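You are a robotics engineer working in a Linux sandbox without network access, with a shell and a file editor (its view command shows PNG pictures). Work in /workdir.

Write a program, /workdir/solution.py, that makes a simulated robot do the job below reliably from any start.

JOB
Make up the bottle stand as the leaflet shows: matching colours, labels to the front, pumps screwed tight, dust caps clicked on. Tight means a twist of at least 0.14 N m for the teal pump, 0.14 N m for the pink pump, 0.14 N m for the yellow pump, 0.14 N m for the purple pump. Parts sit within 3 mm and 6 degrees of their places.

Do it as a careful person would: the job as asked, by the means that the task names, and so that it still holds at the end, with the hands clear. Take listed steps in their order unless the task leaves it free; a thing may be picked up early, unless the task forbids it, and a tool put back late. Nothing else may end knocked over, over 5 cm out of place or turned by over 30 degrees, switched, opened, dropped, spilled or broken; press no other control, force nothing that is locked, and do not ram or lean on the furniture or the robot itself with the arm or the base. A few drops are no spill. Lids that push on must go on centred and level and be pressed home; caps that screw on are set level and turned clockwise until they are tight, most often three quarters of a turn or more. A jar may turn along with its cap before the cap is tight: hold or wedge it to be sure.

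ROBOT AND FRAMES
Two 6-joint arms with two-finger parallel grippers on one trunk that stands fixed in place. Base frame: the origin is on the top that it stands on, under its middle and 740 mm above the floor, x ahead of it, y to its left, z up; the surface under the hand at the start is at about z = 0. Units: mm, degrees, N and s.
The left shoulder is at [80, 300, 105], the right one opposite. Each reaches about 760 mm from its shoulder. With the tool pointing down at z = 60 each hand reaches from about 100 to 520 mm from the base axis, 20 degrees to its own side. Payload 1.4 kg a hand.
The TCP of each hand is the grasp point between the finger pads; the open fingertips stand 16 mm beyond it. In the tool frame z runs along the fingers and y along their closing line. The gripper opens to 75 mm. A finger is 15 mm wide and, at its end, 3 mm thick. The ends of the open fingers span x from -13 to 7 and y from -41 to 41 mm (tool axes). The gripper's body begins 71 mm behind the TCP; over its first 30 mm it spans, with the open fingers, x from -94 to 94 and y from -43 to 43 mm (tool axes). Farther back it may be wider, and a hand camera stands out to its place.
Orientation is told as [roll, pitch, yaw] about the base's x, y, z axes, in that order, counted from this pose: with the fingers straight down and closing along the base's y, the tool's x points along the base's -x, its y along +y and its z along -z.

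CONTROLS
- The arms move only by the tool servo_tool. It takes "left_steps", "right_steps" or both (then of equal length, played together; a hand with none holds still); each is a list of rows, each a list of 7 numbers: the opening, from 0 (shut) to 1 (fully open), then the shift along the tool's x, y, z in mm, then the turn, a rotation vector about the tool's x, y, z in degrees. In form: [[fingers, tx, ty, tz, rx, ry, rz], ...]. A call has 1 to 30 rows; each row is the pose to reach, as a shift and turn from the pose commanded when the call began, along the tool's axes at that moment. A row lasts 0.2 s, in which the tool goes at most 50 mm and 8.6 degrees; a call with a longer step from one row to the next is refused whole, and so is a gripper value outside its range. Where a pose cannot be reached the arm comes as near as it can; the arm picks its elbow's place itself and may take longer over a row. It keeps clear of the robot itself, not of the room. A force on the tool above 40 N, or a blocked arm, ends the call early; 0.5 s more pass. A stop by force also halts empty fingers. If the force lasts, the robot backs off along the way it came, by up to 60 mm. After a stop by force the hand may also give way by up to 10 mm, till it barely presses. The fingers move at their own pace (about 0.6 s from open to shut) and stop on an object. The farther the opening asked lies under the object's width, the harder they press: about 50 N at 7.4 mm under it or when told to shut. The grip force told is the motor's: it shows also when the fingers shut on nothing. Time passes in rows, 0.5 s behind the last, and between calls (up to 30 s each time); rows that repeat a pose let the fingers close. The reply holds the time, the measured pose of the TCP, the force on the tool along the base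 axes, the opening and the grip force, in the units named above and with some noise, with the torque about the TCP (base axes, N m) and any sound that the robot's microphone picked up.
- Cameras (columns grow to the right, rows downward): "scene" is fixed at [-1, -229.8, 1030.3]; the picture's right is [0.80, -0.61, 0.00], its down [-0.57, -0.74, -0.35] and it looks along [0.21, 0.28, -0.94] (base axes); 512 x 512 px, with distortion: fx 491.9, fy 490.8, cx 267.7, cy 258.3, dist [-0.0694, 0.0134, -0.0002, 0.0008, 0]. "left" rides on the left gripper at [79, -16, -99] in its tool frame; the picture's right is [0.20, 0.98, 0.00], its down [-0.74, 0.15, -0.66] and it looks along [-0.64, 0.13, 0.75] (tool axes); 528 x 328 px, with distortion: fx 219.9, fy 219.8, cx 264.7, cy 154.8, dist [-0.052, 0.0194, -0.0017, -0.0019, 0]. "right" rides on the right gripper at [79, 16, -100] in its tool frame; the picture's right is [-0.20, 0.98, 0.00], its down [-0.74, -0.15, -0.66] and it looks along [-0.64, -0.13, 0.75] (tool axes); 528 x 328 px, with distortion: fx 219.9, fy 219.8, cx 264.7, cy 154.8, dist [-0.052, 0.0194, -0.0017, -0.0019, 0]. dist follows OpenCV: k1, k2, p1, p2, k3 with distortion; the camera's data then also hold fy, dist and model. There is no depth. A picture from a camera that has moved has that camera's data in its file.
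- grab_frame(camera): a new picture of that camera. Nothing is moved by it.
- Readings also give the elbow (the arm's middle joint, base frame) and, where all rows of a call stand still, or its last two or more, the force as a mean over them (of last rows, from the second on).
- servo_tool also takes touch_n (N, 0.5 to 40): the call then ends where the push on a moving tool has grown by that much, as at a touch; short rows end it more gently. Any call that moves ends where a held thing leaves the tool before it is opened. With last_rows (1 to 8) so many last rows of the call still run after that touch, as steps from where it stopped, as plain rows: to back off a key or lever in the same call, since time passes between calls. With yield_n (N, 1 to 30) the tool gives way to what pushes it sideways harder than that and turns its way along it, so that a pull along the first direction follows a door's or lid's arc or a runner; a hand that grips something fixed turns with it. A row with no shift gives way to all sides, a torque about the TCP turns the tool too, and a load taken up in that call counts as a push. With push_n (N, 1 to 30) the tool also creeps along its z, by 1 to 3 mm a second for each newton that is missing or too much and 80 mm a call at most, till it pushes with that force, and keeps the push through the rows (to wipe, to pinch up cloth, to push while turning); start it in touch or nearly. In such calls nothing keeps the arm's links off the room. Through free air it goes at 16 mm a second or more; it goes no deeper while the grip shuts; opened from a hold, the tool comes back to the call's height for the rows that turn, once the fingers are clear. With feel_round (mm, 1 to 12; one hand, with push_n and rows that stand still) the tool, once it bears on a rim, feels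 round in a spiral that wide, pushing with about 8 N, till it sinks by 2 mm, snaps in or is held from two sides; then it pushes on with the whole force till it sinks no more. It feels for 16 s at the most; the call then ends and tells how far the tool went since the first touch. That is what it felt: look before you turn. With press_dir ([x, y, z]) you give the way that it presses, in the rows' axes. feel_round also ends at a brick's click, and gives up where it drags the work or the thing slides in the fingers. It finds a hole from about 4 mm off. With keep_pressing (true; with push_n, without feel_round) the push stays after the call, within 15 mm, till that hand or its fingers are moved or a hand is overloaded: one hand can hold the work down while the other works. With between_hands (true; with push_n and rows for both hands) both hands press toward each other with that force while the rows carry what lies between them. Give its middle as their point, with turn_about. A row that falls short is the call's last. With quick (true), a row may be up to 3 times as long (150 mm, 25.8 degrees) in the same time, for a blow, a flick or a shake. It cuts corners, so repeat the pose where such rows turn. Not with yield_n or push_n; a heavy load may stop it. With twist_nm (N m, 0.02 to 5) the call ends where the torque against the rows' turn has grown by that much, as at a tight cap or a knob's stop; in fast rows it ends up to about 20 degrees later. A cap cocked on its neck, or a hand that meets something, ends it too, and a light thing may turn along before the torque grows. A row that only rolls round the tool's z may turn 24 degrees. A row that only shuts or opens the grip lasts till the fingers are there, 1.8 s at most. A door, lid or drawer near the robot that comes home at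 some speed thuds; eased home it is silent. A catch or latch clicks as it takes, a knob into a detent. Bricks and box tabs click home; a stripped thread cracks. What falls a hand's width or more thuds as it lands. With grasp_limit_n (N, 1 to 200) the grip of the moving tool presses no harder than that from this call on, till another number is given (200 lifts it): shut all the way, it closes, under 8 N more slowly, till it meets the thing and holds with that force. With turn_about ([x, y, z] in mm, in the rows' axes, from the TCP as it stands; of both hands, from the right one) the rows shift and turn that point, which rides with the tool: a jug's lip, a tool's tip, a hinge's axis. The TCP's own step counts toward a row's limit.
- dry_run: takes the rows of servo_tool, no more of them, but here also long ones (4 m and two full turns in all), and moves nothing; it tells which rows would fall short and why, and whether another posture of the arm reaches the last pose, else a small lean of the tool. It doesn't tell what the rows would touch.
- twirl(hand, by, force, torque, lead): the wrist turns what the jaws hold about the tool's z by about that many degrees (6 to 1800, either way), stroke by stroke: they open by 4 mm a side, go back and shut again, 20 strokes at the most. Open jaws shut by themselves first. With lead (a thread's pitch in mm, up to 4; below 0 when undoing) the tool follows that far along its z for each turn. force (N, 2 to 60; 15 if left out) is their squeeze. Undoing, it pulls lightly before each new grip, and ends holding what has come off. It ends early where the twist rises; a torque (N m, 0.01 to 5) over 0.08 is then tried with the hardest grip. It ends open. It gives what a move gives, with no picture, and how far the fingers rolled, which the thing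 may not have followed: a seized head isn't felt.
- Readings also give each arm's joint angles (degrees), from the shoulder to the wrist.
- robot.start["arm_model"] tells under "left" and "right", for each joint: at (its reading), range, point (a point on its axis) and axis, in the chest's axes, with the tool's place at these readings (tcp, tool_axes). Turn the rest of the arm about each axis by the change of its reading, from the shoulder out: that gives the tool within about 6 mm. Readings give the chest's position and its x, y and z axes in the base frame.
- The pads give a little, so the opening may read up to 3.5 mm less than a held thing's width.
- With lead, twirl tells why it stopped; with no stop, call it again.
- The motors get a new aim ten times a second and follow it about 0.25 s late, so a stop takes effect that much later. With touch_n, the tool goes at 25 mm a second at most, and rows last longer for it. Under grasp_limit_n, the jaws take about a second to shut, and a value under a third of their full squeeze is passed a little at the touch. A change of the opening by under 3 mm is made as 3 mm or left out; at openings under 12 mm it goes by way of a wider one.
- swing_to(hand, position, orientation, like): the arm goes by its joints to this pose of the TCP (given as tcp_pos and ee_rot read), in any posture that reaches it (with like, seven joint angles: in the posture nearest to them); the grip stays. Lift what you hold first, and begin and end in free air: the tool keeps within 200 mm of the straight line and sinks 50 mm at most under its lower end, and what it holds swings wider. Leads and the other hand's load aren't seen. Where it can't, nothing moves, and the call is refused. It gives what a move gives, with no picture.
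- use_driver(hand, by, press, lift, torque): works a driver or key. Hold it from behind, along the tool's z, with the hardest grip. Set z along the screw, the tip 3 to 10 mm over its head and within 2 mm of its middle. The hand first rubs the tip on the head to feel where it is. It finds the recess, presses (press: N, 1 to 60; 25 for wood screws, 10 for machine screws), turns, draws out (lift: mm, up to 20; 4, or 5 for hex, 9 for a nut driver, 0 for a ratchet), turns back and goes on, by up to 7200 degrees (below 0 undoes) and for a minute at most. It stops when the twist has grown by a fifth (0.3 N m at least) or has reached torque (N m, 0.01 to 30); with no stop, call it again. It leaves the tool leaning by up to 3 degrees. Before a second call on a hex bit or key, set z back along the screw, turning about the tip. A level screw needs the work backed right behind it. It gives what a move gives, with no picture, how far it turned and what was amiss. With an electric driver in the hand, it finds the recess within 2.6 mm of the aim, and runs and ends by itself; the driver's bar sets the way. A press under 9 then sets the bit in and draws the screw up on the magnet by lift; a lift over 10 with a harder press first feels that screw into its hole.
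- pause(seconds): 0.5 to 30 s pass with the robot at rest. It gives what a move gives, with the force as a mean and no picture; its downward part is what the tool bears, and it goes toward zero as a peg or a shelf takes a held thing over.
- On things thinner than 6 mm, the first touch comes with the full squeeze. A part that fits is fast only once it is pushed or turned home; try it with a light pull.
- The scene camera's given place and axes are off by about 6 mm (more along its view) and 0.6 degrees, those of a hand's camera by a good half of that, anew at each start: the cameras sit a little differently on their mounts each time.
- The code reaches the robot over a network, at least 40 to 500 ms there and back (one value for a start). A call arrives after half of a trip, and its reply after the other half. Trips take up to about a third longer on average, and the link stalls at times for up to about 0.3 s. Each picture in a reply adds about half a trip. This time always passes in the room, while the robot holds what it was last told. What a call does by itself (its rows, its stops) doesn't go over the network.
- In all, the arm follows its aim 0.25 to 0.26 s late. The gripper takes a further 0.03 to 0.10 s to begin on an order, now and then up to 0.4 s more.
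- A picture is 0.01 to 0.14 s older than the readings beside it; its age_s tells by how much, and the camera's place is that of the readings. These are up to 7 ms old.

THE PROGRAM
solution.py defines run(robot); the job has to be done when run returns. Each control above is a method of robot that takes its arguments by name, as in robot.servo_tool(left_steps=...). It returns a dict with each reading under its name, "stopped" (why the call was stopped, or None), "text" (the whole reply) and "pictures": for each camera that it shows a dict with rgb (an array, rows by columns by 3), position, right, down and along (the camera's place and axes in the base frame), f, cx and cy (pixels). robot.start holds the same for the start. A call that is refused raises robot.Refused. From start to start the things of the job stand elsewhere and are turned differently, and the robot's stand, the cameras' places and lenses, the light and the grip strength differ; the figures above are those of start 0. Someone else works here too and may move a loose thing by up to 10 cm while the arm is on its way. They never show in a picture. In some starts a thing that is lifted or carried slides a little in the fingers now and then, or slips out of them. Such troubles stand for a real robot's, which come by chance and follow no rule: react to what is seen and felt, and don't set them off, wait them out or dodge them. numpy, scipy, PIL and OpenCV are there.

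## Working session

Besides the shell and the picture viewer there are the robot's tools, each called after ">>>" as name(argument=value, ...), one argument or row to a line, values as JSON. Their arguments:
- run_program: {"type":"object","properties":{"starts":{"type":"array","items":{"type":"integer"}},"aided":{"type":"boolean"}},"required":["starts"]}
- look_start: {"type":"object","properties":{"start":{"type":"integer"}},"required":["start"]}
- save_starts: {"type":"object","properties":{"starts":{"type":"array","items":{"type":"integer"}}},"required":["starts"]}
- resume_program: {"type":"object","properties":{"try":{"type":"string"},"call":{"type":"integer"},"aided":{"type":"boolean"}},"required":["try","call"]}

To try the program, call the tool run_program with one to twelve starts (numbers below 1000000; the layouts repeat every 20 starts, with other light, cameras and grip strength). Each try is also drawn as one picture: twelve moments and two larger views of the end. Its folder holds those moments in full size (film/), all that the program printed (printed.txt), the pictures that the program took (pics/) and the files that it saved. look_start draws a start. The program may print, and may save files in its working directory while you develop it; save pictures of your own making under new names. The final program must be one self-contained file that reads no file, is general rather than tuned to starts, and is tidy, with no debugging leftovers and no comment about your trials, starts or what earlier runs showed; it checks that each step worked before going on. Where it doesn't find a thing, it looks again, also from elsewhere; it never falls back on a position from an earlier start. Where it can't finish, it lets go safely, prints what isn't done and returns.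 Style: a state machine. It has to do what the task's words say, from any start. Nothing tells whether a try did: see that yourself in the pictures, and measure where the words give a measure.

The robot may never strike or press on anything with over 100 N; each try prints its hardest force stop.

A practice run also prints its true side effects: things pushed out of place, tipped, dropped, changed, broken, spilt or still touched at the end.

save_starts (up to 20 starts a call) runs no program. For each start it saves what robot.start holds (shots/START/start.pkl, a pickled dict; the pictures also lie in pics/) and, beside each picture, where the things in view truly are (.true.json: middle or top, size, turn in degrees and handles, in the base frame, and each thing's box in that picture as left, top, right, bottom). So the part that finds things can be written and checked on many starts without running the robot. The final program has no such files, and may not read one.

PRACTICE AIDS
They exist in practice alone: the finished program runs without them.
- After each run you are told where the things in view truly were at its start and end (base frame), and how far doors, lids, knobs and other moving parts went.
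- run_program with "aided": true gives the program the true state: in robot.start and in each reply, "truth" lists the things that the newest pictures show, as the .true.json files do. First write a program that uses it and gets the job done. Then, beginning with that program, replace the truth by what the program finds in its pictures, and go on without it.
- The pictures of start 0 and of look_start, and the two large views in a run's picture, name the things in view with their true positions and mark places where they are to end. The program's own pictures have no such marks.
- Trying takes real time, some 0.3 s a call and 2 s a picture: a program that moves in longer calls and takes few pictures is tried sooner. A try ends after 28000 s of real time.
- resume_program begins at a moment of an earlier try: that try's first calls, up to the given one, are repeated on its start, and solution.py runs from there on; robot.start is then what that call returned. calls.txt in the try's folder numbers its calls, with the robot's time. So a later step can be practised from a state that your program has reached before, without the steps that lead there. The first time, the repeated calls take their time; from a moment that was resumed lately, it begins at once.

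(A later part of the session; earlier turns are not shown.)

```bash
cd /workdir; cat src/40_calibration.py src/50_arm.py src/55_clearance.py
```

```text
# ---------------------------------------------------------------------------
# Calibration: from what the motors read to where the hand truly is
# ---------------------------------------------------------------------------

class Calibration:
    """Joint zeros, sag, base play, foot pose and hand pose, fitted to sightings of the stand."""

    USUAL = np.r_[0, 0.3, -1.2, 0, 0, 0, 0, 0.03, 0.22, 0.25, 1.3, 0, -0.13, np.zeros(6),
                  0.7, 0.1, -0.6, 0, 0, 0]
    SPREAD = np.r_[1.5, 2, 4, 4, 3, 4, 0.01, 0.05, 0.15, 0.2, 0.4, 0.01, 0.04,
                   25, 25, 6, 0.5, 0.5, 2, 0.5, 0.5, 0.5, 0.3, 0.3, 0.3]
    SCATTER = np.r_[0.35, 0.35, 0.35, 0.07, 0.07, 0.07]

    def __init__(self, foot, mount):
        self.foot, self.mount = shift(foot), mount
        self.values = self.USUAL.copy()
        self.covariance = np.diag(self.SPREAD ** 2)
        self.sightings = []

    @property
    def base(self):
        return self.foot @ from_vector(self.values[13:19])

    def joint_errors(self, q, slack, values):
        errors = values[..., :6] + values[..., 6:12] * gravity_torque(q)
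        errors[..., 0] += values[..., 12] * slack
        return errors

    def tool(self, q, slack=0.0, values=None):
        """The true tool pose; `slack` (-1 to 1) tells which way the base joint last ran."""
        values = self.values if values is None else values
        hand = arm_frames(q + self.joint_errors(q, slack, values))[-1]
        foot, tip = (from_vector(part.reshape(-1, 6)).reshape(values.shape[:-1] + (4, 4))
                     for part in (values[..., 13:19], values[..., 19:25]))
        return self.foot @ foot @ hand @ tip

    def joints(self, tool, slack=0.0):
        """The readings at which the tool truly has this pose."""
        foot, tip = from_vector(self.values[13:25].reshape(2, 6))
        q = true = arm_joints(inverse(self.foot @ foot) @ tool @ inverse(tip))
        for _ in range(3):
            q = true - self.joint_errors(q, slack, self.values)
        return q

    def doubt(self, q):
        """How far the camera's pose may be off at these readings, along and about its axes."""
        samples = self.values + np.linalg.cholesky(self.covariance).T
        moved = inverse(self.tool(q) @ self.mount) @ self.tool(q, 0.0, samples) @ self.mount
        return np.hypot(norm(to_vector(moved).T), 2 * self.SCATTER)

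    def learn(self, q, slack, camera, information):
        """Take in a measured camera pose."""
        scatter = np.linalg.inv(information / 2 + 1e-4 * np.eye(6)) + np.diag(self.SCATTER ** 2)
        self.sightings.append((q, slack, inverse(camera), np.linalg.inv(np.linalg.cholesky(scatter))))
        q, slack, seen, whiten = (np.array(column) for column in zip(*self.sightings))
        nudges = np.vstack([0 * self.values, 1e-2 * np.eye(len(self.values))])[:, None]
        prior = np.diag(self.SPREAD ** -2.0)
        for tolerance in (1e4, 200, 20, 20):
            cameras = self.tool(q, slack, self.values + nudges) @ self.mount
            errors = to_vector((seen @ cameras).reshape(-1, 4, 4)).reshape(len(nudges), -1, 6, 1)
            errors = (whiten @ errors)[..., 0]
            errors = errors / np.sqrt(1 + dot(errors[0], errors[0]) / tolerance)[:, None]
            errors = errors.reshape(len(nudges), -1)
            slopes = (errors[1:] - errors[0]) / 1e-2
            self.covariance = np.linalg.inv(slopes @ slopes.T + prior)
            self.values = self.values - self.covariance @ (
                slopes @ errors[0] + prior @ (self.values - self.USUAL))


# ---------------------------------------------------------------------------
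# One arm
# ---------------------------------------------------------------------------

FULL_OPENING = 75.0
ROWS_PER_CALL = 22          # keeps the turn of one call under half a revolution
JOINT_STIFFNESS = np.array([80.0, 80, 80, 10, 10, 10])      # N m per radian
MOST_TRIM = np.array([1.5, 2, 3, 2, 1.5, 1.5])              # degrees
WOBBLE = (0, 0.7, -0.6, 0.5, -0.42, 0.35, -0.3, 0.25, -0.2, 0.1, 0)       # degrees


def lookout(heading, roll=0.0, lean=18.0):
    """Joints that hold a hand high and near its arm's foot."""
    return arm_joints(tool_pose((190, 0, 178 + 1.2 * lean), 0, lean)) + [heading, 0, 0, 0, 0, roll]


class Setback(Exception):
    """A step did not work out."""


class Arm:
    """Keeps an arm's readings and its commanded joints, and turns joint paths into rows."""

    def __init__(self, robot, side):
        self.robot, self.side = robot, side
        foot = np.r_[robot.start["arm_model"][side]["point"][0][:2], 0]
        self.foot, self.home = shift(foot), lookout(30 * np.sign(foot[1]))
        self.q, self.slack, self.grip = np.zeros(6), 0.0, FULL_OPENING
        self.sounds = ""
        self.take(robot.start)
        self.command, self.trim = self.q, np.zeros(6)
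        self.load = self.hold = None        # the part in the fingers and its pose in the tool frame
        camera = View(robot.start["pictures"][side]).pose
        self.calibration = Calibration(foot, inverse(self.as_read(self.q)) @ camera)

    def take(self, reply):
        def read(name):
            return np.array(reply[f"{self.side}_{name}"], float)

        turned = Rotation.from_euler("xyz", read("ee_rot"), degrees=True).as_matrix()
        q = arm_joints(inverse(self.foot) @ pose(turned, read("tcp_pos")) @ DOWN)
        self.slack = float(np.clip(self.slack + (q[0] - self.q[0]) / 0.15, -1, 1))
        self.q, self.opening = q, float(read("opening"))
        self.force, self.torque = read("ft_force"), read("torque")
        self.sounds += str(reply.get("heard") or "")

    def as_read(self, q):
        return self.foot @ arm_frames(q)[-1]

    @property
    def tool(self):
        return self.calibration.tool(self.q, self.slack)

    @property
    def holding(self):
        """Whether the load is in the fingers, if only by a narrower part that it has slid to."""
        return self.load is not None and 10 < self.opening < self.load.kind.width + 4.5

    def spans(self, kind):
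        return abs(self.opening - kind.width) < 4.5

    def take_load(self, part, grasp):
        """Note how a part sits that was just gripped: the pads have centred and squared it."""
        pads = shift(PAD)
        miss = to_vector(inverse(self.tool @ pads) @ part.pose @ grasp @ pads) * [1, 0, 1, 0, 1, 0]
        self.load, self.hold = part, pads @ from_vector(miss) @ inverse(grasp @ pads)

    def lose_load(self):
        """Count the load as lost somewhere under the hand."""
        self.load.pose, self.load.lost = levelled(self.tool @ self.hold), True
        self.load = None

    def heard_click(self):
        return "snap" in self.sounds or "click" in self.sounds

    def rows(self, tools):
        steps = to_vector(inverse(self.as_read(self.command)) @ tools)
        return {f"{self.side}_steps": [[self.grip / FULL_OPENING, *step] for step in steps.tolist()]}

    def drive(self, waypoints, pace=1.0, **options):
        """Command the joints through the waypoints."""
        path = [self.command]
        for waypoint in np.clip(waypoints, JOINT_LOW, JOINT_HIGH):
            poses = self.as_read(np.linspace(path[-1], waypoint, 11))
            strides = 10 * to_vector(inverse(poses[:-1]) @ poses[1:])
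            count = max(norm(strides[:, :3]).max() / 42, norm(strides[:, 3:]).max() / 7.8) / pace
            path += list(np.linspace(path[-1], waypoint, int(count) + 2)[1:])
        for first in range(1, len(path), ROWS_PER_CALL):
            part = np.array(path[first:first + ROWS_PER_CALL])
            reply = self.robot.servo_tool(**self.rows(self.as_read(part)), **options)
            self.take(reply)
            self.command = part[-1]
            if reply["stopped"]:
                self.command, self.trim = self.q, np.zeros(6)
                raise Setback(f"the {self.side} arm was stopped ({reply['stopped']})")

    def strayed(self):
        """In free air: whether the robot has cut a command short; if so, go on from the readings."""
        miss = to_vector(inverse(self.as_read(self.command)) @ self.as_read(self.q))
        strayed = norm(miss[:3]) > 16 or norm(miss[3:]) > 4
        if strayed:
            trace("strayed", self.command - self.q, self.q)
            self.command, self.trim = self.q, np.zeros(6)
        return strayed

    def allows(self, tool):
        """Whether the robot finds this pose clear of itself, with a little to spare."""
        inward = 4 * unit((self.foot - tool)[:3, 3] * [1, 1, 0])
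        read = self.as_read(self.calibration.joints(shift(inward) @ tool))
        return "no clear posture" not in self.robot.dry_run(**self.rows(read[None]))["text"]

    def eased(self, tool, point=PAD):
        """The pose, leaned about a point of the tool no more than the wrist needs to get there."""
        pivot = standing(apply(tool, point), self.calibration.joints(tool)[0])
        tools = pivot @ turn(1, -np.arange(21)) @ inverse(pivot) @ tool
        return tools[np.minimum(joint_margin(self.calibration.joints(tools)), 1).argmax()]

    def follow(self, tools):
        """Command the tool through these poses."""
        self.drive(self.calibration.joints(tools) + self.trim)

    def slide(self, goal, step=8.0):
        """Move the tool along a straight line to a pose, by `step` mm a row."""
        start = self.calibration.tool(self.command - self.trim)
        way = to_vector(inverse(start) @ goal)
        shares = np.linspace(0, 1, int(max(norm(way[:3]), 3 * norm(way[3:])) / step) + 2)[1:]
        self.follow(start @ from_vector(shares[:, None] * way))

    def wobble(self, goal):
        """Come to a pose in a fading wobble, which shakes the joints out of their friction."""
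        centre = self.calibration.joints(goal) + self.trim
        self.drive([centre + size * np.array([1, 1, -1, 1, 1, 1]) for size in WOBBLE])

    def settle(self, goal, point=(0, 0, 0), tolerance=0.8, tries=5):
        """Bring a point of the tool to its place in a pose, trimming the command by what error is left."""
        for _ in range(tries):
            self.wobble(goal)
            self.trim = (self.trim + 0.6 * (self.calibration.joints(goal) - self.q)).clip(-MOST_TRIM, MOST_TRIM)
            error = norm((apply(self.tool, point) - apply(goal, point)) * [1, 1, 0.5])
            if error < tolerance:
                break
        return error

    def give(self, q, force, point):
        """The degrees by which the joints give when a point of the tool presses with this force."""
        points = apply(self.calibration.tool(q + np.vstack([0 * q, 0.01 * np.eye(6)])), point)
        return np.degrees((points[1:] - points[0]) @ force / np.radians(10) / JOINT_STIFFNESS)

    def set_grip(self, opening, **options):
        self.grip = opening
        self.drive([self.command] * 4, **options)


# ---------------------------------------------------------------------------
# Clearance and paths
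# ---------------------------------------------------------------------------

TRAVEL_CLEARANCE = 22.0


def hand_spheres(opening, mount):
    """Spheres (x, y, z, radius) in the tool frame that cover the fingers, the palm and the camera."""
    levels = [-section[0] for section in FINGER_SECTIONS]
    sizes = np.array([[*xs, *ys] for _, xs, ys in FINGER_SECTIONS])
    spheres = [(x, y, -85, 22) for x in (-74, -42, -10) for y in (-28, 0, 28)]
    spheres += [(-85, y, -60, 13) for y in (-33, -11, 11, 33)]
    for z in (14.3, 9, 3, -5, -14, -25, -38, -54):
        back, front, inner, outer = (np.interp(-z, levels, size) for size in sizes.T)
        radius = (outer - inner) / 2
        spheres += [(x, side * (opening / 2 + inner + radius), z, radius) for side in (1, -1)
                    for x in np.linspace(back + radius, front - radius, 3 if z > 0 else 4)]
    spheres += [(*apply(mount, (x, y, -11)), 18) for x in (-12, 12) for y in (-10, 10)]
    spheres += [(-44, 0, -130, 42), (15, 0, -125, 20), (50, 0, -125, 20)]
    return np.array(spheres, float)


def load_spheres(thing):
    """Spheres in a part's own frame that cover it."""
    if thing.kind is BOTTLE:
        return np.array([(x, y, z, 6) for x in (-15, 0, 15) for y in (-15, 0, 15)
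                         for z in (6, 25, 45, 65)] + [(0, 0, 78, 11)], float)
    if thing.kind is PUMP:
        return np.array([(0, 0, z, 2) for z in np.linspace(2 - TUBE_LENGTH, 0, 8)]
                        + [(0, 0, 13.7, 13.7), (0, 0, 38, 10)])
    return np.array([(0, 0, 13.7, 13.7), (0, 0, 20, 13.7)])


def placed(frame, spheres):
    centres = apply(frame, spheres[:, :3])
    return np.concatenate([centres, np.broadcast_to(spheres[:, 3:], centres.shape[:-1] + (1,))], -1)


def link_spheres(arm, q):
    """Spheres that cover the arm from the shoulder to the wrist."""
    shoulder, elbow, pitch, _, _ = arm_frames(q)
    links = [(shoulder, [(*UPPER_ARM * share, 50) for share in (0.45, 0.72, 1)]),
             (elbow, [(-60, 0, z, 42) for z in (60, 120, 180)]),
             (pitch, [(0, 0, 0, 50), (0, 0, -WRIST_LINK, 42), (55, 0, -WRIST_LINK, 42)])]
    return np.concatenate([placed(arm.foot @ frame, np.array(spheres, float))
                           for frame, spheres in links], -2)


class Room:
    """What one arm, with a given opening and load, has to keep clear of."""

    MAST = [cylinder(DARK, 60, 0, 150, edged=False), box(DARK, (-40, 30), (-110, 110), (150, 900), edged=False)]
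    FOOT = [cylinder(DARK, 34, 0, 70, edged=False), cylinder(DARK, 42, 70, 135, edged=False)]
    FOOT_ZONE = [cylinder(DARK, 55, 0, 135, edged=False), box(DARK, (-50, 50), (-115, 115), (0, 65), edged=False)]
    UPPER_ARM_ZONE = [cylinder(DARK, 36, 0, UPPER_ARM[2], edged=False)]

    def __init__(self, arm, other, bodies, opening, load=None, hold=None):
        self.arm = arm
        self.spheres = hand_spheres(opening, arm.calibration.mount)
        if load is not None:
            self.spheres = np.vstack([self.spheres, placed(hold, load_spheres(load))])
        self.bodies = [*bodies, Body(self.MAST, np.eye(4)), Body(self.FOOT_ZONE, other.foot)]
        self.other = np.vstack([link_spheres(other, other.home), placed(other.calibration.tool(other.home), np.array(
            [(-10, 0, -15, 55), (-44, 0, -85, 75), (70, 0, -110, 55)], float))])

    @staticmethod
    def gap(spheres, bodies):
        nearest = np.full(spheres.shape[:-2], 100.0)
        for body in bodies:
            local = apply(inverse(body.pose), spheres[..., :3])
            for solid in body.solids:
                near = norm(local - solid.centre) < solid.radius + spheres[..., 3] + 30
                gaps = np.full(near.shape, 100.0)
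                gaps[near] = solid.distance(local[near]) - spheres[near][:, 3]
                nearest = np.minimum(nearest, gaps.min(-1))
        return nearest

    def clearance(self, q):
        """The least gap to anything, for each row of joints."""
        hand = placed(self.arm.calibration.tool(q), self.spheres)
        whole = np.concatenate([hand, link_spheres(self.arm, q)], -2)
        to_other = norm(whole[..., None, :3] - self.other[:, :3]) - whole[..., 3:] - self.other[:, 3]
        return np.min([self.gap(whole, self.bodies), to_other.min((-1, -2)) - 15,
                       self.gap(hand, [Body(self.FOOT, self.arm.calibration.base)]),
                       (whole[..., 2] - whole[..., 3]).min(-1)], 0)

    def elbow_room(self, q):
        """The gap left before the robot would rather keep the hand off its own arm."""
        shoulder, *_, tool = arm_frames(q)
        zones = [Body(self.FOOT_ZONE, np.eye(4)), Body(self.UPPER_ARM_ZONE, shoulder)]
        unfolded = np.minimum(143, 193 - 0.8 * q[..., 3]) - q[..., 2]
        return np.minimum(self.gap(placed(tool, self.spheres), zones), 4 * unfolded)

    def free(self, q):
        return (self.clearance(q) > TRAVEL_CLEARANCE) & (self.elbow_room(q) > 5)

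    def length(self, a, b):
        return norm((a - b) * [5, 5, 5, 4, 3, 2])

    def passable(self, a, b):
        """Whether a straight joint move stays clear; it may leave and reach narrow places."""
        length = self.length(a, b)
        shares = np.linspace(0, 1, int(length / 14) + 2)

        def keeps(gaps, wanted):
            needed = np.minimum(gaps[0] + 0.08 * length * shares, gaps[-1] + 0.08 * length * (1 - shares))
            return (gaps >= np.minimum(needed, wanted) - 4).all()

        path = a + shares[:, None] * (b - a)
        return keeps(self.elbow_room(path), 4) and keeps(self.clearance(path), TRAVEL_CLEARANCE)

    def stopovers(self, q):
        """Clear poses above and behind the one given, the nearest first."""
        tool, foot = self.arm.calibration.tool(q), self.arm.foot[:3, 3]
        heading = turn(2, bearing(tool[:3, 3] - foot))
        poses = [shift(tool[:3, 3] + apply(heading, (-back, aside, up))) @ heading @ turn(1, -lean)
                 @ inverse(heading) @ pose(tool[:3, :3])
                 for up in (0, 25, 55, 90, 130) for back in (-50, 0, 50, 110)
                 for aside in (-50, 0, 50) for lean in (0, 12, 25)]
        joints = self.arm.calibration.joints(np.array(poses))
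        joints = joints[joint_margin(joints) > 0]
        joints = joints[self.free(joints)]
        order = np.argsort(self.length(joints, q))
        return [q, *joints[order[np.unique(np.linspace(0, len(order) - 1, min(len(order), 14)).astype(int))]]]

    def route(self, start, goal):
        """Waypoints of a clear way, or None."""
        if self.passable(start, goal):
            return [goal]
        outs = [q for q in self.stopovers(start) if self.passable(start, q)]
        ins = [q for q in self.stopovers(goal) if self.passable(q, goal)]
        ways = sorted(itertools.product(outs, ins), key=lambda way: self.length(
            np.array([start, *way]), np.array([*way, goal])).sum())
        way = next(([a, b] for a, b in ways if self.passable(a, b)), None) or self.detour(outs, ins)
        return way and [*way, goal]

    def detour(self, outs, ins):
        """A roundabout way, grown from both ends through postures that are drawn by lot."""
        drawn = np.random.default_rng(0).uniform([-80, -30, 30, -80, -70, -115], [80, 70, 140, 85, 70, 115], (1500, 6))
        drawn = drawn[self.free(drawn) & (self.arm.calibration.tool(drawn)[:, 2, 3] < 330)]
        trees = [[[q] for q in ends] for ends in (outs, ins)]
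        for q in drawn[np.argsort(self.length(drawn, outs[0]) + self.length(drawn, ins[0]))[:80]]:
            for tree in trees:
                nearest = sorted(tree, key=lambda path: self.length(path[-1], q))[:3]
                tree += itertools.islice(([*path, q] for path in nearest if self.passable(path[-1], q)), 1)
            if all(tree[-1][-1] is q for tree in trees):
                return trees[0][-1] + trees[1][-1][-2::-1]
        return None
```

```bash
cd /workdir; cat src/60_cell.py src/65_planning.py
```

```text
# ---------------------------------------------------------------------------
# The work cell: both arms and what is known of the table
# ---------------------------------------------------------------------------

class HandView(View):
    """A hand camera's picture, with the readings at which it was taken."""

    def __init__(self, arm):
        super().__init__(arm.robot.grab_frame(camera=arm.side)["pictures"][arm.side])
        self.arm, self.q, self.slack = arm, arm.q, arm.slack
        self.given_mount = inverse(arm.as_read(arm.q)) @ self.pose
        self.robot_parts = [Body(hand_solids(round(arm.opening)), arm.tool)]
        self.refresh()

    def refresh(self):
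        """Place the camera by the arm's latest calibration."""
        self.tool = self.robot_parts[0].pose = self.arm.calibration.tool(self.q, self.slack)
        self.pose = self.tool @ self.arm.calibration.mount


class Cell:
    """Looks, travels and keeps track of where the things are."""

    UNSEEN = Body([box(DARK, (100, 900), (-900, 900), (0, 128), edged=False),
                   box(DARK, (480, 900), (-900, 900), (0, 280), edged=False)], np.eye(4))

    def __init__(self, robot):
        self.robot = robot
        self.arms = [Arm(robot, "left"), Arm(robot, "right")]
        self.stand = Thing(stand_solids(), None, STAND, WHITE)
        self.leaflet = Thing(leaflet_solids(), None, LEAFLET, WHITE)
        self.holder = Thing(holder_solids(), None, HOLDER, WOOD)
        self.bottles = [Thing(bottle_solids(colour), None, BOTTLE, colour) for colour in SET_COLOURS]
        self.pumps = [Thing(pump_solids(colour), None, PUMP, colour) for colour in SET_COLOURS]
        self.caps = [Thing(cap_solids(GREY), None, CAP, GREY) for _ in SET_COLOURS]
        self.things = [self.leaflet, *self.bottles, *self.pumps, self.holder, *self.caps]
        self.surveyed = False

    def known(self, *without):
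        """All things at rest whose place is known, but for those given."""
        without += tuple(arm.load for arm in self.arms)
        return [thing for thing in (self.stand, *self.things) if not thing.lost and thing not in without]

    def other(self, arm):
        return self.arms[arm is self.arms[0]]

    def room(self, arm, opening, without=(), load=None, hold=None):
        bodies = self.known(*without) if self.surveyed else [self.UNSEEN]
        return Room(arm, self.other(arm), bodies, opening, load, hold)

    # Moving about

    def move(self, arm, goal):
        arm.strayed()
        room = self.room(arm, max(arm.opening, arm.grip), load=arm.load, hold=arm.hold)
        waypoints = room.route(arm.q, goal)
        if waypoints is None:
            raise Setback(f"no clear way for the {arm.side} arm")
        arm.drive([q + arm.trim for q in (*waypoints, goal, goal)], 0.7 if arm.load else 1.0)
        if arm.strayed():
            arm.drive([goal] * 3)

    def park(self, arm):
        if abs(arm.q - arm.home).max() > 4:
            self.move(arm, arm.home)

    def travel(self, arm, goal):
        """Take one arm to these joint angles by a clear way, with the other one parked."""
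        self.park(self.other(arm))
        self.move(arm, goal)

    # Looking

    def look(self, arm):
        """Take a picture, and note by it how the load sits and where the hand is."""
        view = HandView(arm)
        if arm.load:
            self.sight_load(view)
        self.sight_stand(view)
        return view

    def sight_load(self, view):
        """Find how the part sits in the fingers. It may have sunk; a turn needs strong evidence."""
        arm = view.arm
        pads = standing(apply(view.tool, PAD), bearing(view.tool[:3, 1]) - 90)
        solids = arm.load.solids + [tube_solid()] * (arm.load.kind is PUMP)

        def fitted(sunk, turned, spread):
            guess = raised(pads, -sunk) @ turn(1, turned) @ inverse(pads) @ view.tool @ arm.hold
            return fit_body(Body(solids, guess), [view], self.known(), spread, (4, 2, 2), pads)

        def better(fit, rivals, margin):
            rival = max(rivals, key=lambda other: other.support)
            return rival if rival.support > fit.support + margin else fit

        sinking, slipping = (0, 0.5, 1, 0, 0, 0), (1, 0.5, 2, 0, 3, 0)
        best = fitted(0, 0, sinking)
        if best.support < 0.75:
            best = better(best, [fitted(sunk, 0, sinking) for sunk in (-4, 4, 8, 13, 18, 24)], 0.13)
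        if best.support < 0.4:
            best = better(best, [fitted(sunk, turned, slipping) for sunk in (0, 5, 10)
                                 for turned in (0, 10, -10, 22, -22)], 0.3)
        trace("load", to_vector(inverse(pads) @ best.pose @ inverse(view.tool @ arm.hold) @ pads), best.matched, best.expected, arm.opening, tilt_of(best.pose))
        if best.support > 0.3:
            arm.hold = inverse(view.tool) @ best.pose
        view.robot_parts.append(Body(solids, view.tool @ arm.hold))

    def sight_stand(self, view):
        """Correct the arm's calibration by the stand, where the view shows it."""
        calibration, others, fit = view.arm.calibration, self.known(self.stand), None
        view.refresh()
        doubt = calibration.doubt(view.q)
        if doubt[3:].max() < 1:
            fit = fit_body(self.stand, [view], others, 5 * doubt, (6, 4, 2, 2), view.pose)
        if self.surveyed and fit: trace("stand", to_vector(inverse(self.stand.pose) @ fit.pose), fit.matched, fit.expected)
        if fit is None or fit.support < 0.65:
            missing = not self.surveyed or fit is not None and fit.expected > 150 and fit.support < 0.45
            fit = spot_stand(view, self.stand, self.in_stand()) if missing else None
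        if fit is not None and fit.matched > 50:
            camera = self.stand.pose @ inverse(fit.pose) @ view.pose
            if (abs(to_vector(inverse(view.pose) @ camera)) < 6 * doubt + [8, 8, 8, 2, 2, 2]).all():
                calibration.learn(view.q, view.slack, camera, fit.information)
                view.refresh()
            elif self.surveyed:
                self.follow_stand(levelled(fit.pose))

    def in_stand(self):
        return [thing for thing in self.known(self.stand) if self.stand.underlies(thing.middle)]

    def follow_stand(self, where):
        change = where @ inverse(self.stand.pose)
        for thing in (*self.in_stand(), self.stand):
            thing.pose = change @ thing.pose
        raise Setback("the stand has been moved")

    def viewpoint(self, arm, thing, side):
        """The cost and the joints of a near, free sight of a thing from the bearing `side`."""
        sights = unit(np.array([(0, -0.35, 1), (0, 0, 1), (0.55, -0.35, 1), (-0.55, -0.35, 1)]))
        targets = apply(arm.calibration.mount, np.vstack([way * sights for way in (170, 215, 270, 340, 420)]))
        turns = tool_pose((0, 0, 0), *np.mgrid[0:360:20, -12:25:12].reshape(2, -1))
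        tools = (shift(thing.middle) @ turns[:, None] @ shift(-targets)).reshape(-1, 4, 4)
        joints = arm.calibration.joints(tools)
        ways = apply(tools, arm.calibration.mount[:3, 3]) - thing.middle
        cost = (norm(ways) / 70 + angle_between(ways, apply(turn(2, side), (1, 0, 1.2))) / 12
                + abs(joints - arm.q).max(1) / 200)
        cost[(joint_margin(joints) < 2) | (tools[:, 2, 3] < 125)] = np.inf
        for other in self.known(thing):
            origin, rays = apply(inverse(other.pose), thing.middle), unit(ways) @ other.pose[:3, :3]
            cost += 3 * np.any([solid.depth(origin, rays) < norm(ways) for solid in other.solids], 0)
        best = np.argsort(cost)[:120]
        cost = np.where(self.room(arm, FULL_OPENING).free(joints[best]), cost[best], np.inf)
        return cost.min(), joints[best[cost.argmin()]]

    def look_from(self, thing, *sides):
        """A close look at a thing from one of these bearings, by whichever arm suits."""
        options = [(*self.viewpoint(arm, thing, side), arm) for arm in self.arms for side in sides]
        cost, joints, arm = min(options, key=lambda option: option[0])
        if not np.isfinite(cost):
            raise Setback(f"no hand can get a look at the {thing.name}")
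        arm.grip = FULL_OPENING
        self.travel(arm, joints)
        return self.look(arm)

    def note_changes(self, view):
        """Count as lost the things that the view no longer has in their places."""
        gone = [thing for thing in self.known(self.stand, self.leaflet, *self.in_stand())
                if shown_gone(thing, view, self.known(thing))]
        for thing in gone:
            thing.lost = True
        return gone

    def examine(self, thing, *hunches):
        """Look closely at where a thing is believed to be, from several sides, and place it anew.
        If it turns up some way off, look at it there once more."""
        for _ in range(2):
            thing.lost, others, spot = True, self.known(thing), thing.middle
            views = [self.look_from(thing, side) for side in (115, 180, 245)]
            found = search(thing, Votes(views, spot[:2], (180, 180)), others, [thing.pose, *hunches])
            if found is None:
                return
            thing.take_place_of(found)
            if thing.kind is CAP and thing.pose[2, 3] < BOTTLE_HEIGHT:
                read_mouth(thing, views, others)
            for other in others:
                other.lost = thing.cuts_into(other)
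            trace("examine", thing.name, thing.middle, tilt_of(thing.pose), bearing(thing.pose[:3, 2]), thing.clues)
            if norm(thing.middle - spot) < 30:
                return

    def find_again(self, thing, *hunches):
        """Look for a lost thing where it was, and then all over the table."""
        if thing.pose is not None:
            self.examine(thing, *hunches)
        views = []
        for arm in self.arms[::1 if thing.kind is BOTTLE else -1]:
            if thing.lost:
                views += self.sweep(arm)
                self.find_things(views, [thing])
                if not thing.lost and thing.kind.fallen:
                    self.examine(thing)

    def sweep(self, arm):
        """Pictures of the table all round one arm."""
        poses = np.array([lookout(18 * step, 0, 2 if step % 2 else 18) for step in range(4, -5, -1)]
                         + [lookout(heading, 105, 5) for heading in (-60, -15, 30)]
                         + [lookout(heading, -105, 5) for heading in (-30, 15, 60)])
        arm.grip = FULL_OPENING
        views = []
        for q in poses[self.room(arm, FULL_OPENING).free(poses)]:
            self.travel(arm, q)
            views.append(HandView(arm))
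        return views

    @staticmethod
    def find_mount(arm, views):
        """Find where the camera truly sits on the hand, from the outline of the fingers."""
        given = views[0].given_mount
        for view in views:
            view.pose, view.robot_parts[0].pose = given, shift(-1000 * Z)
        fingers = Body(hand_solids(round(arm.opening)), np.eye(4))
        fit = fit_body(fingers, views, [], (3.5, 3.5, 3.5, 0.35, 0.35, 0.35), (20, 12, 6, 3, 2), given)
        arm.calibration.mount = inverse(fit.pose) @ given
        for view in views:
            view.refresh()

    def find_stand(self, views):
        """Place the stand by the picture that shows it best; all else is then measured from it."""
        fits = [spot_stand(view, self.stand, []) for view in views]
        fits = [(fit.matched * (1 if isinstance(view, HandView) else 10), fit.pose)
                for view, fit in zip(views, fits) if fit is not None and abs(fit.pose[2, 3]) < 70]
        if not fits:
            raise Setback("the stand is not to be seen")
        self.stand.pose, self.stand.lost = levelled(max(fits, key=lambda entry: entry[0])[1]), False

    def calibrate(self, arm, count=11):
        """Look at the stand from postures that differ as much as can be."""
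        poses = np.random.default_rng(0).uniform([-85, -45, 45, -20, -28, -110],
                                                 [85, 55, 150, 85, 28, 110], (40000, 6))
        tools = arm.calibration.tool(poses)
        poses = poses[(abs(tools[:, 2, 3] - 200) < 35) & (tools[:, 2, 2] < -0.8)]
        room = self.room(arm, FULL_OPENING)
        poses = poses[(room.clearance(poses) > TRAVEL_CLEARANCE + 8) & (room.elbow_room(poses) > 5)]
        top = apply(self.stand.pose, np.mgrid[-50:40:3j, -135:135:8j, 34:35].reshape(3, -1).T)
        local = apply(inverse(arm.calibration.tool(poses) @ arm.calibration.mount), top)
        across, down = (local[..., axis] / np.maximum(local[..., 2], 1) for axis in (0, 1))
        shown = ((abs(across) < 1.1) & (down > -0.68) & (down < np.where(abs(across) < 0.2, 0.35, -0.15)))
        poses = poses[shown.mean(1) >= 0.75 * shown.mean(1).max()]
        chosen, views = [arm.q], []
        for _ in range(count):
            gaps = norm((poses[:, None] - np.array(chosen)) * [1, 1, 1, 1, 1.5, 0.7])
            chosen.append(poses[gaps.min(1).argmax()])
        for q in sorted(chosen[1:], key=lambda q: q[5]):
            self.travel(arm, q)
            views.append(self.look(arm))
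        return views

    def find_things(self, views, things):
        for view in views:
            view.refresh()
        votes = Votes(views)
        for thing in things:
            found = search(thing, votes, self.known(thing))
            if found is not None:
                thing.take_place_of(found)

    def survey(self):
        """Calibrate both arms on the stand and find all things."""
        for arm in self.arms:
            arm.slide(shift(45 * Z) @ arm.tool @ turn(1, -10), 20)
        views = []
        for arm in self.arms:
            seen = self.sweep(arm)
            self.find_mount(arm, seen)
            views += seen
        self.find_stand([View(self.robot.grab_frame(camera="scene")["pictures"]["scene"]), *views])
        for view in nearest_views(self.stand.middle, views, len(views)):
            self.sight_stand(view)
        for arm in reversed(self.arms):
            views += self.calibrate(arm)
        self.find_things(views, self.things)
        self.surveyed = True


# ---------------------------------------------------------------------------
# Choosing an arm and a grasp
# ---------------------------------------------------------------------------

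FINGER_GAP = 8.0                        # on each side of a part, before gripping and after letting go
HOVER = 16.0                            # under a carried part, before it is let down
LEANS = np.arange(-172.5, 181, 7.5)     # of the fingers against a part's axis
TOPPLING = lying(19, 16.5, 112.5)       # let go like this, a cap that stood on its head lies down
RELAY_COST = 5.0
MOST_CANDIDATES = 150
STROKE_STEP = 7.0                       # degrees a row when screwing


@dataclass
class Plan:
    arm: Arm
    grasp: np.ndarray       # the tool in the part's frame
    goal: np.ndarray        # the part's pose at the end
    final: bool             # False if the part is only put down for another grasp
    cost: float


def grasp_of(kind, lean, yaw):
    """Steep grasps serve fallen parts; they use the very tips, to stay off the table."""
    tips = tool_pose((0, 0, 0), 0, lean) @ shift(-PAD - 3 * Z * (abs(lean) > 40))
    dip = -apply(tips, [(x, 0, z) for z, xs, _ in FINGER_SECTIONS[:2] for x in xs])[:, 2].min()
    return standing((kind.tip_height + min(dip, 10 if abs(lean) < 85 else 4)) * Z, yaw) @ tips


def spins_of(kind):
    """The turns that leave a part as it is."""
    return turn(2, np.arange(0, 360, 15 if kind.round else 360))


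def approach(thing, where, tools):
    """The way up from each grasp, along the finger faces, that takes open fingers clear of a part."""
    closing, top = tools[..., :3, 1], apply(where, thing.corners)[:, 2].max()
    return (top - apply(tools, PAD)[..., 2:] + 22) * unit(Z - closing * closing[..., 2:])


def withdrawal(thing):
    """The way along which a part comes free of where it rests."""
    if thing.kind is PUMP and tilt_of(thing.pose) < 55:
        return (TUBE_LENGTH + 18) * thing.pose[:3, 2]
    return 40 * Z


def posture_cost(q, tools):
    """How awkward each run of postures is; inf if one is out of reach."""
    margin = joint_margin(q).min(-1)
    return (np.where(margin > 0, 2 * np.exp(-margin.clip(0) / 3), np.inf)
            + (q[..., 0, 5] / 130) ** 2 + ((180 - tilt_of(tools)) / 32) ** 2)


def strain(room, tools, ways):
    """How hard it is for an arm to be at each pose and to move off it along the ways given."""
    offsets = np.stack([np.broadcast_to(share * way, (len(tools), 3))
                        for way in ways for share in (0, 0.15, 0.5, 1)], 1)
    result = np.full(len(tools), np.inf)
    able = np.flatnonzero((tilt_of(tools) > 88) & (abs(tools[:, 2, 1]) < 0.7))
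    q = room.arm.calibration.joints(shift(offsets[able]) @ tools[able, None])
    cost = posture_cost(q, tools[able])
    able, q, cost = able[cost < 9], q[cost < 9], cost[cost < 9]
    gaps = room.clearance(q)
    result[able] = (cost + (5 - room.elbow_room(q).min(1)).clip(0) / 10
                    + np.where(gaps.min(1) > 1.5, 6 * np.exp(-gaps[:, 1:4].min(1).clip(0) / 4), np.inf))
    return result


def relay_spots(cell, thing):
    """Roomy patches of the table: one handy for each arm, and one for both."""
    spots = apply(cell.stand.pose, np.mgrid[-180:130:25, -385:390:35, 0:1].reshape(3, -1).T)
    gaps = np.min([other.distance(spots + 20 * Z) for other in cell.known(thing)], 0)
    left, right = (((norm(spots - arm.foot[:3, 3]) - 340) / 90) ** 2 for arm in cell.arms)
    best = {np.argmin(reach + 20 * np.exp(-gaps / 35)) for reach in (left, right, np.maximum(left, right))}
    return [spots[index] for index in sorted(best) if gaps[index] > 65]


def relay_poses(cell, thing):
    """Poses in which a part could wait for another grasp."""
    kind = thing.kind
    rests = list(kind.fallen) if tilt_of(thing.pose) > 55 or kind is PUMP else []
    if kind is BOTTLE:
        rests = [rest @ turn(2, yaw) for rest in rests for yaw in range(0, 360, 90)]
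        rests += list(turn(2, np.arange(0, 360, 30)))
    if kind is CAP:
        rests += kind.rests + (TOPPLING if tilt_of(thing.pose) > 135 else [])
    return [shift(spot) @ rest for spot in relay_spots(cell, thing) for rest in rests]


class Mover:
    """Weighs the ways to take a part to a goal. Its tables run by arm, grasp and spin."""

    def __init__(self, cell, thing, without=()):
        self.cell, self.thing = cell, thing
        self.spins = spins_of(thing.kind)
        self.grasps = np.array([grasp_of(thing.kind, lean, yaw) for lean in LEANS
                                for yaw in range(0, 360, 360 if thing.kind.round else 90)])
        self.rooms = [cell.room(arm, thing.kind.width + 2 * FINGER_GAP, [thing, *without]) for arm in cell.arms]

    def strains(self, where, way):
        tools = (where @ self.spins @ self.grasps[:, None]).reshape(-1, 4, 4)
        costs = [strain(room, tools, [approach(self.thing, where, tools), way]) for room in self.rooms]
        return np.reshape(costs, (len(self.rooms), len(self.grasps), len(self.spins)))

    def allowed(self, arm, where, grasp):
        self.cell.park(self.cell.other(arm))
        tool = where @ grasp
        return arm.allows(tool) and arm.allows(shift(approach(self.thing, where, tool)) @ tool)

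    @staticmethod
    def costs_to_go(leaving):
        """The cost of putting the part down in each pose and of getting it on to the first pose."""
        totals = leaving + np.r_[0, np.full(len(leaving) - 1, np.inf)][:, None, None]
        for _ in range(4):
            totals[1:] = leaving[1:] + RELAY_COST + (leaving[1:] + totals.min(0)).min((1, 2), keepdims=True)
        return totals

    def plan(self, goal, drop):
        """The first move of the easiest way to let the part down by `drop` into its goal."""
        taking = self.strains(self.thing.pose, withdrawal(self.thing))
        ends, leaving = [goal], [self.strains(goal, (drop + HOVER) * Z)]
        for _ in range(MOST_CANDIDATES):
            if len(ends) == 1 and (taking.min(-1) + leaving[0].min(-1)).min() > RELAY_COST + 2 and taking.min() < np.inf:
                ends += relay_poses(self.cell, self.thing)
                leaving += [self.strains(where, 40 * Z) for where in ends[1:]]
            totals = taking.min(-1) + self.costs_to_go(np.min(leaving, -1))
            if not np.isfinite(totals.min()):
                break
            end, side, index = np.unravel_index(totals.argmin(), totals.shape)
            arm, grasp = self.cell.arms[side], self.grasps[index]
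            first, last = taking[side, index].argmin(), leaving[end][side, index].argmin()
            if not self.allowed(arm, self.thing.pose, self.spins[first] @ grasp):
                taking[side, index, first] = np.inf
            elif not self.allowed(arm, ends[end], self.spins[last] @ grasp):
                leaving[end][side, index, last] = np.inf
            else:
                trace("plan", self.thing.name, arm.side, LEANS[index * len(LEANS) // len(self.grasps)], totals.min(), end)
                return Plan(arm, self.spins[first] @ grasp, ends[end] @ self.spins[last - first],
                            end == 0, totals.min())
        raise Setback(f"no grasp takes the {self.thing.name} to its place")


def dealt_caps(cell, goals):
    """The caps are all alike: order them so that each is easy to take to its goal."""
    costs = np.zeros((len(goals), len(cell.caps)))
    mover = Mover(cell, cell.caps[0], cell.bottles + cell.pumps + cell.caps)
    leaving = np.array([mover.strains(goal, 40 * Z).min(-1) for goal in goals])
    for index, cap in enumerate(cell.caps):
        if not cap.lost:
            costs[:, index] = (leaving + mover.strains(cap.pose, 40 * Z).min(-1)).min((1, 2))
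    return [cell.caps[index] for index in linear_sum_assignment(np.minimum(costs, 12) ** 2)[1]]


@dataclass
class Stance:
    """How a hand works on a part in the stand: with `point` on the part's axis, and leaning."""
    arm: Arm
    point: np.ndarray
    lean: float
    yaws: np.ndarray        # clockwise through its stroke

    def hand(self, place, yaws=None):
        yaws = self.yaws[len(self.yaws) // 2] if yaws is None else yaws
        return tool_pose(place, yaws, self.lean) @ shift(-self.point)

    def hover(self, place):
        return self.arm.eased(self.hand(place))


def plan_stance(cell, thing, place, point, opening, leans, longest):
    """The easiest stance at a place on a thing, with a stroke of up to `longest` degrees."""
    options = []
    for arm, lean in itertools.product(cell.arms, leans):
        away = place - arm.foot[:3, 3]
        yaws = bearing(away) + np.arange(126, -127, -STROKE_STEP)
        hands = Stance(arm, point, lean, yaws).hand(place, yaws)
        cost = strain(cell.room(arm, opening, [thing]), hands, [12 * Z]) + norm(away) / 100
        for first, last in itertools.combinations_with_replacement(range(len(yaws)), 2):
            span, worst = yaws[first] - yaws[last], cost[first:last + 1].max()
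            if min(longest, 21) <= span <= longest and np.isfinite(worst):
                options.append((worst - span / 30, Stance(arm, point, lean, yaws[first:last + 1])))
    if not options:
        raise Setback(f"no hand can work on the {thing.name}")
    return min(options, key=lambda option: option[0])[1]
```

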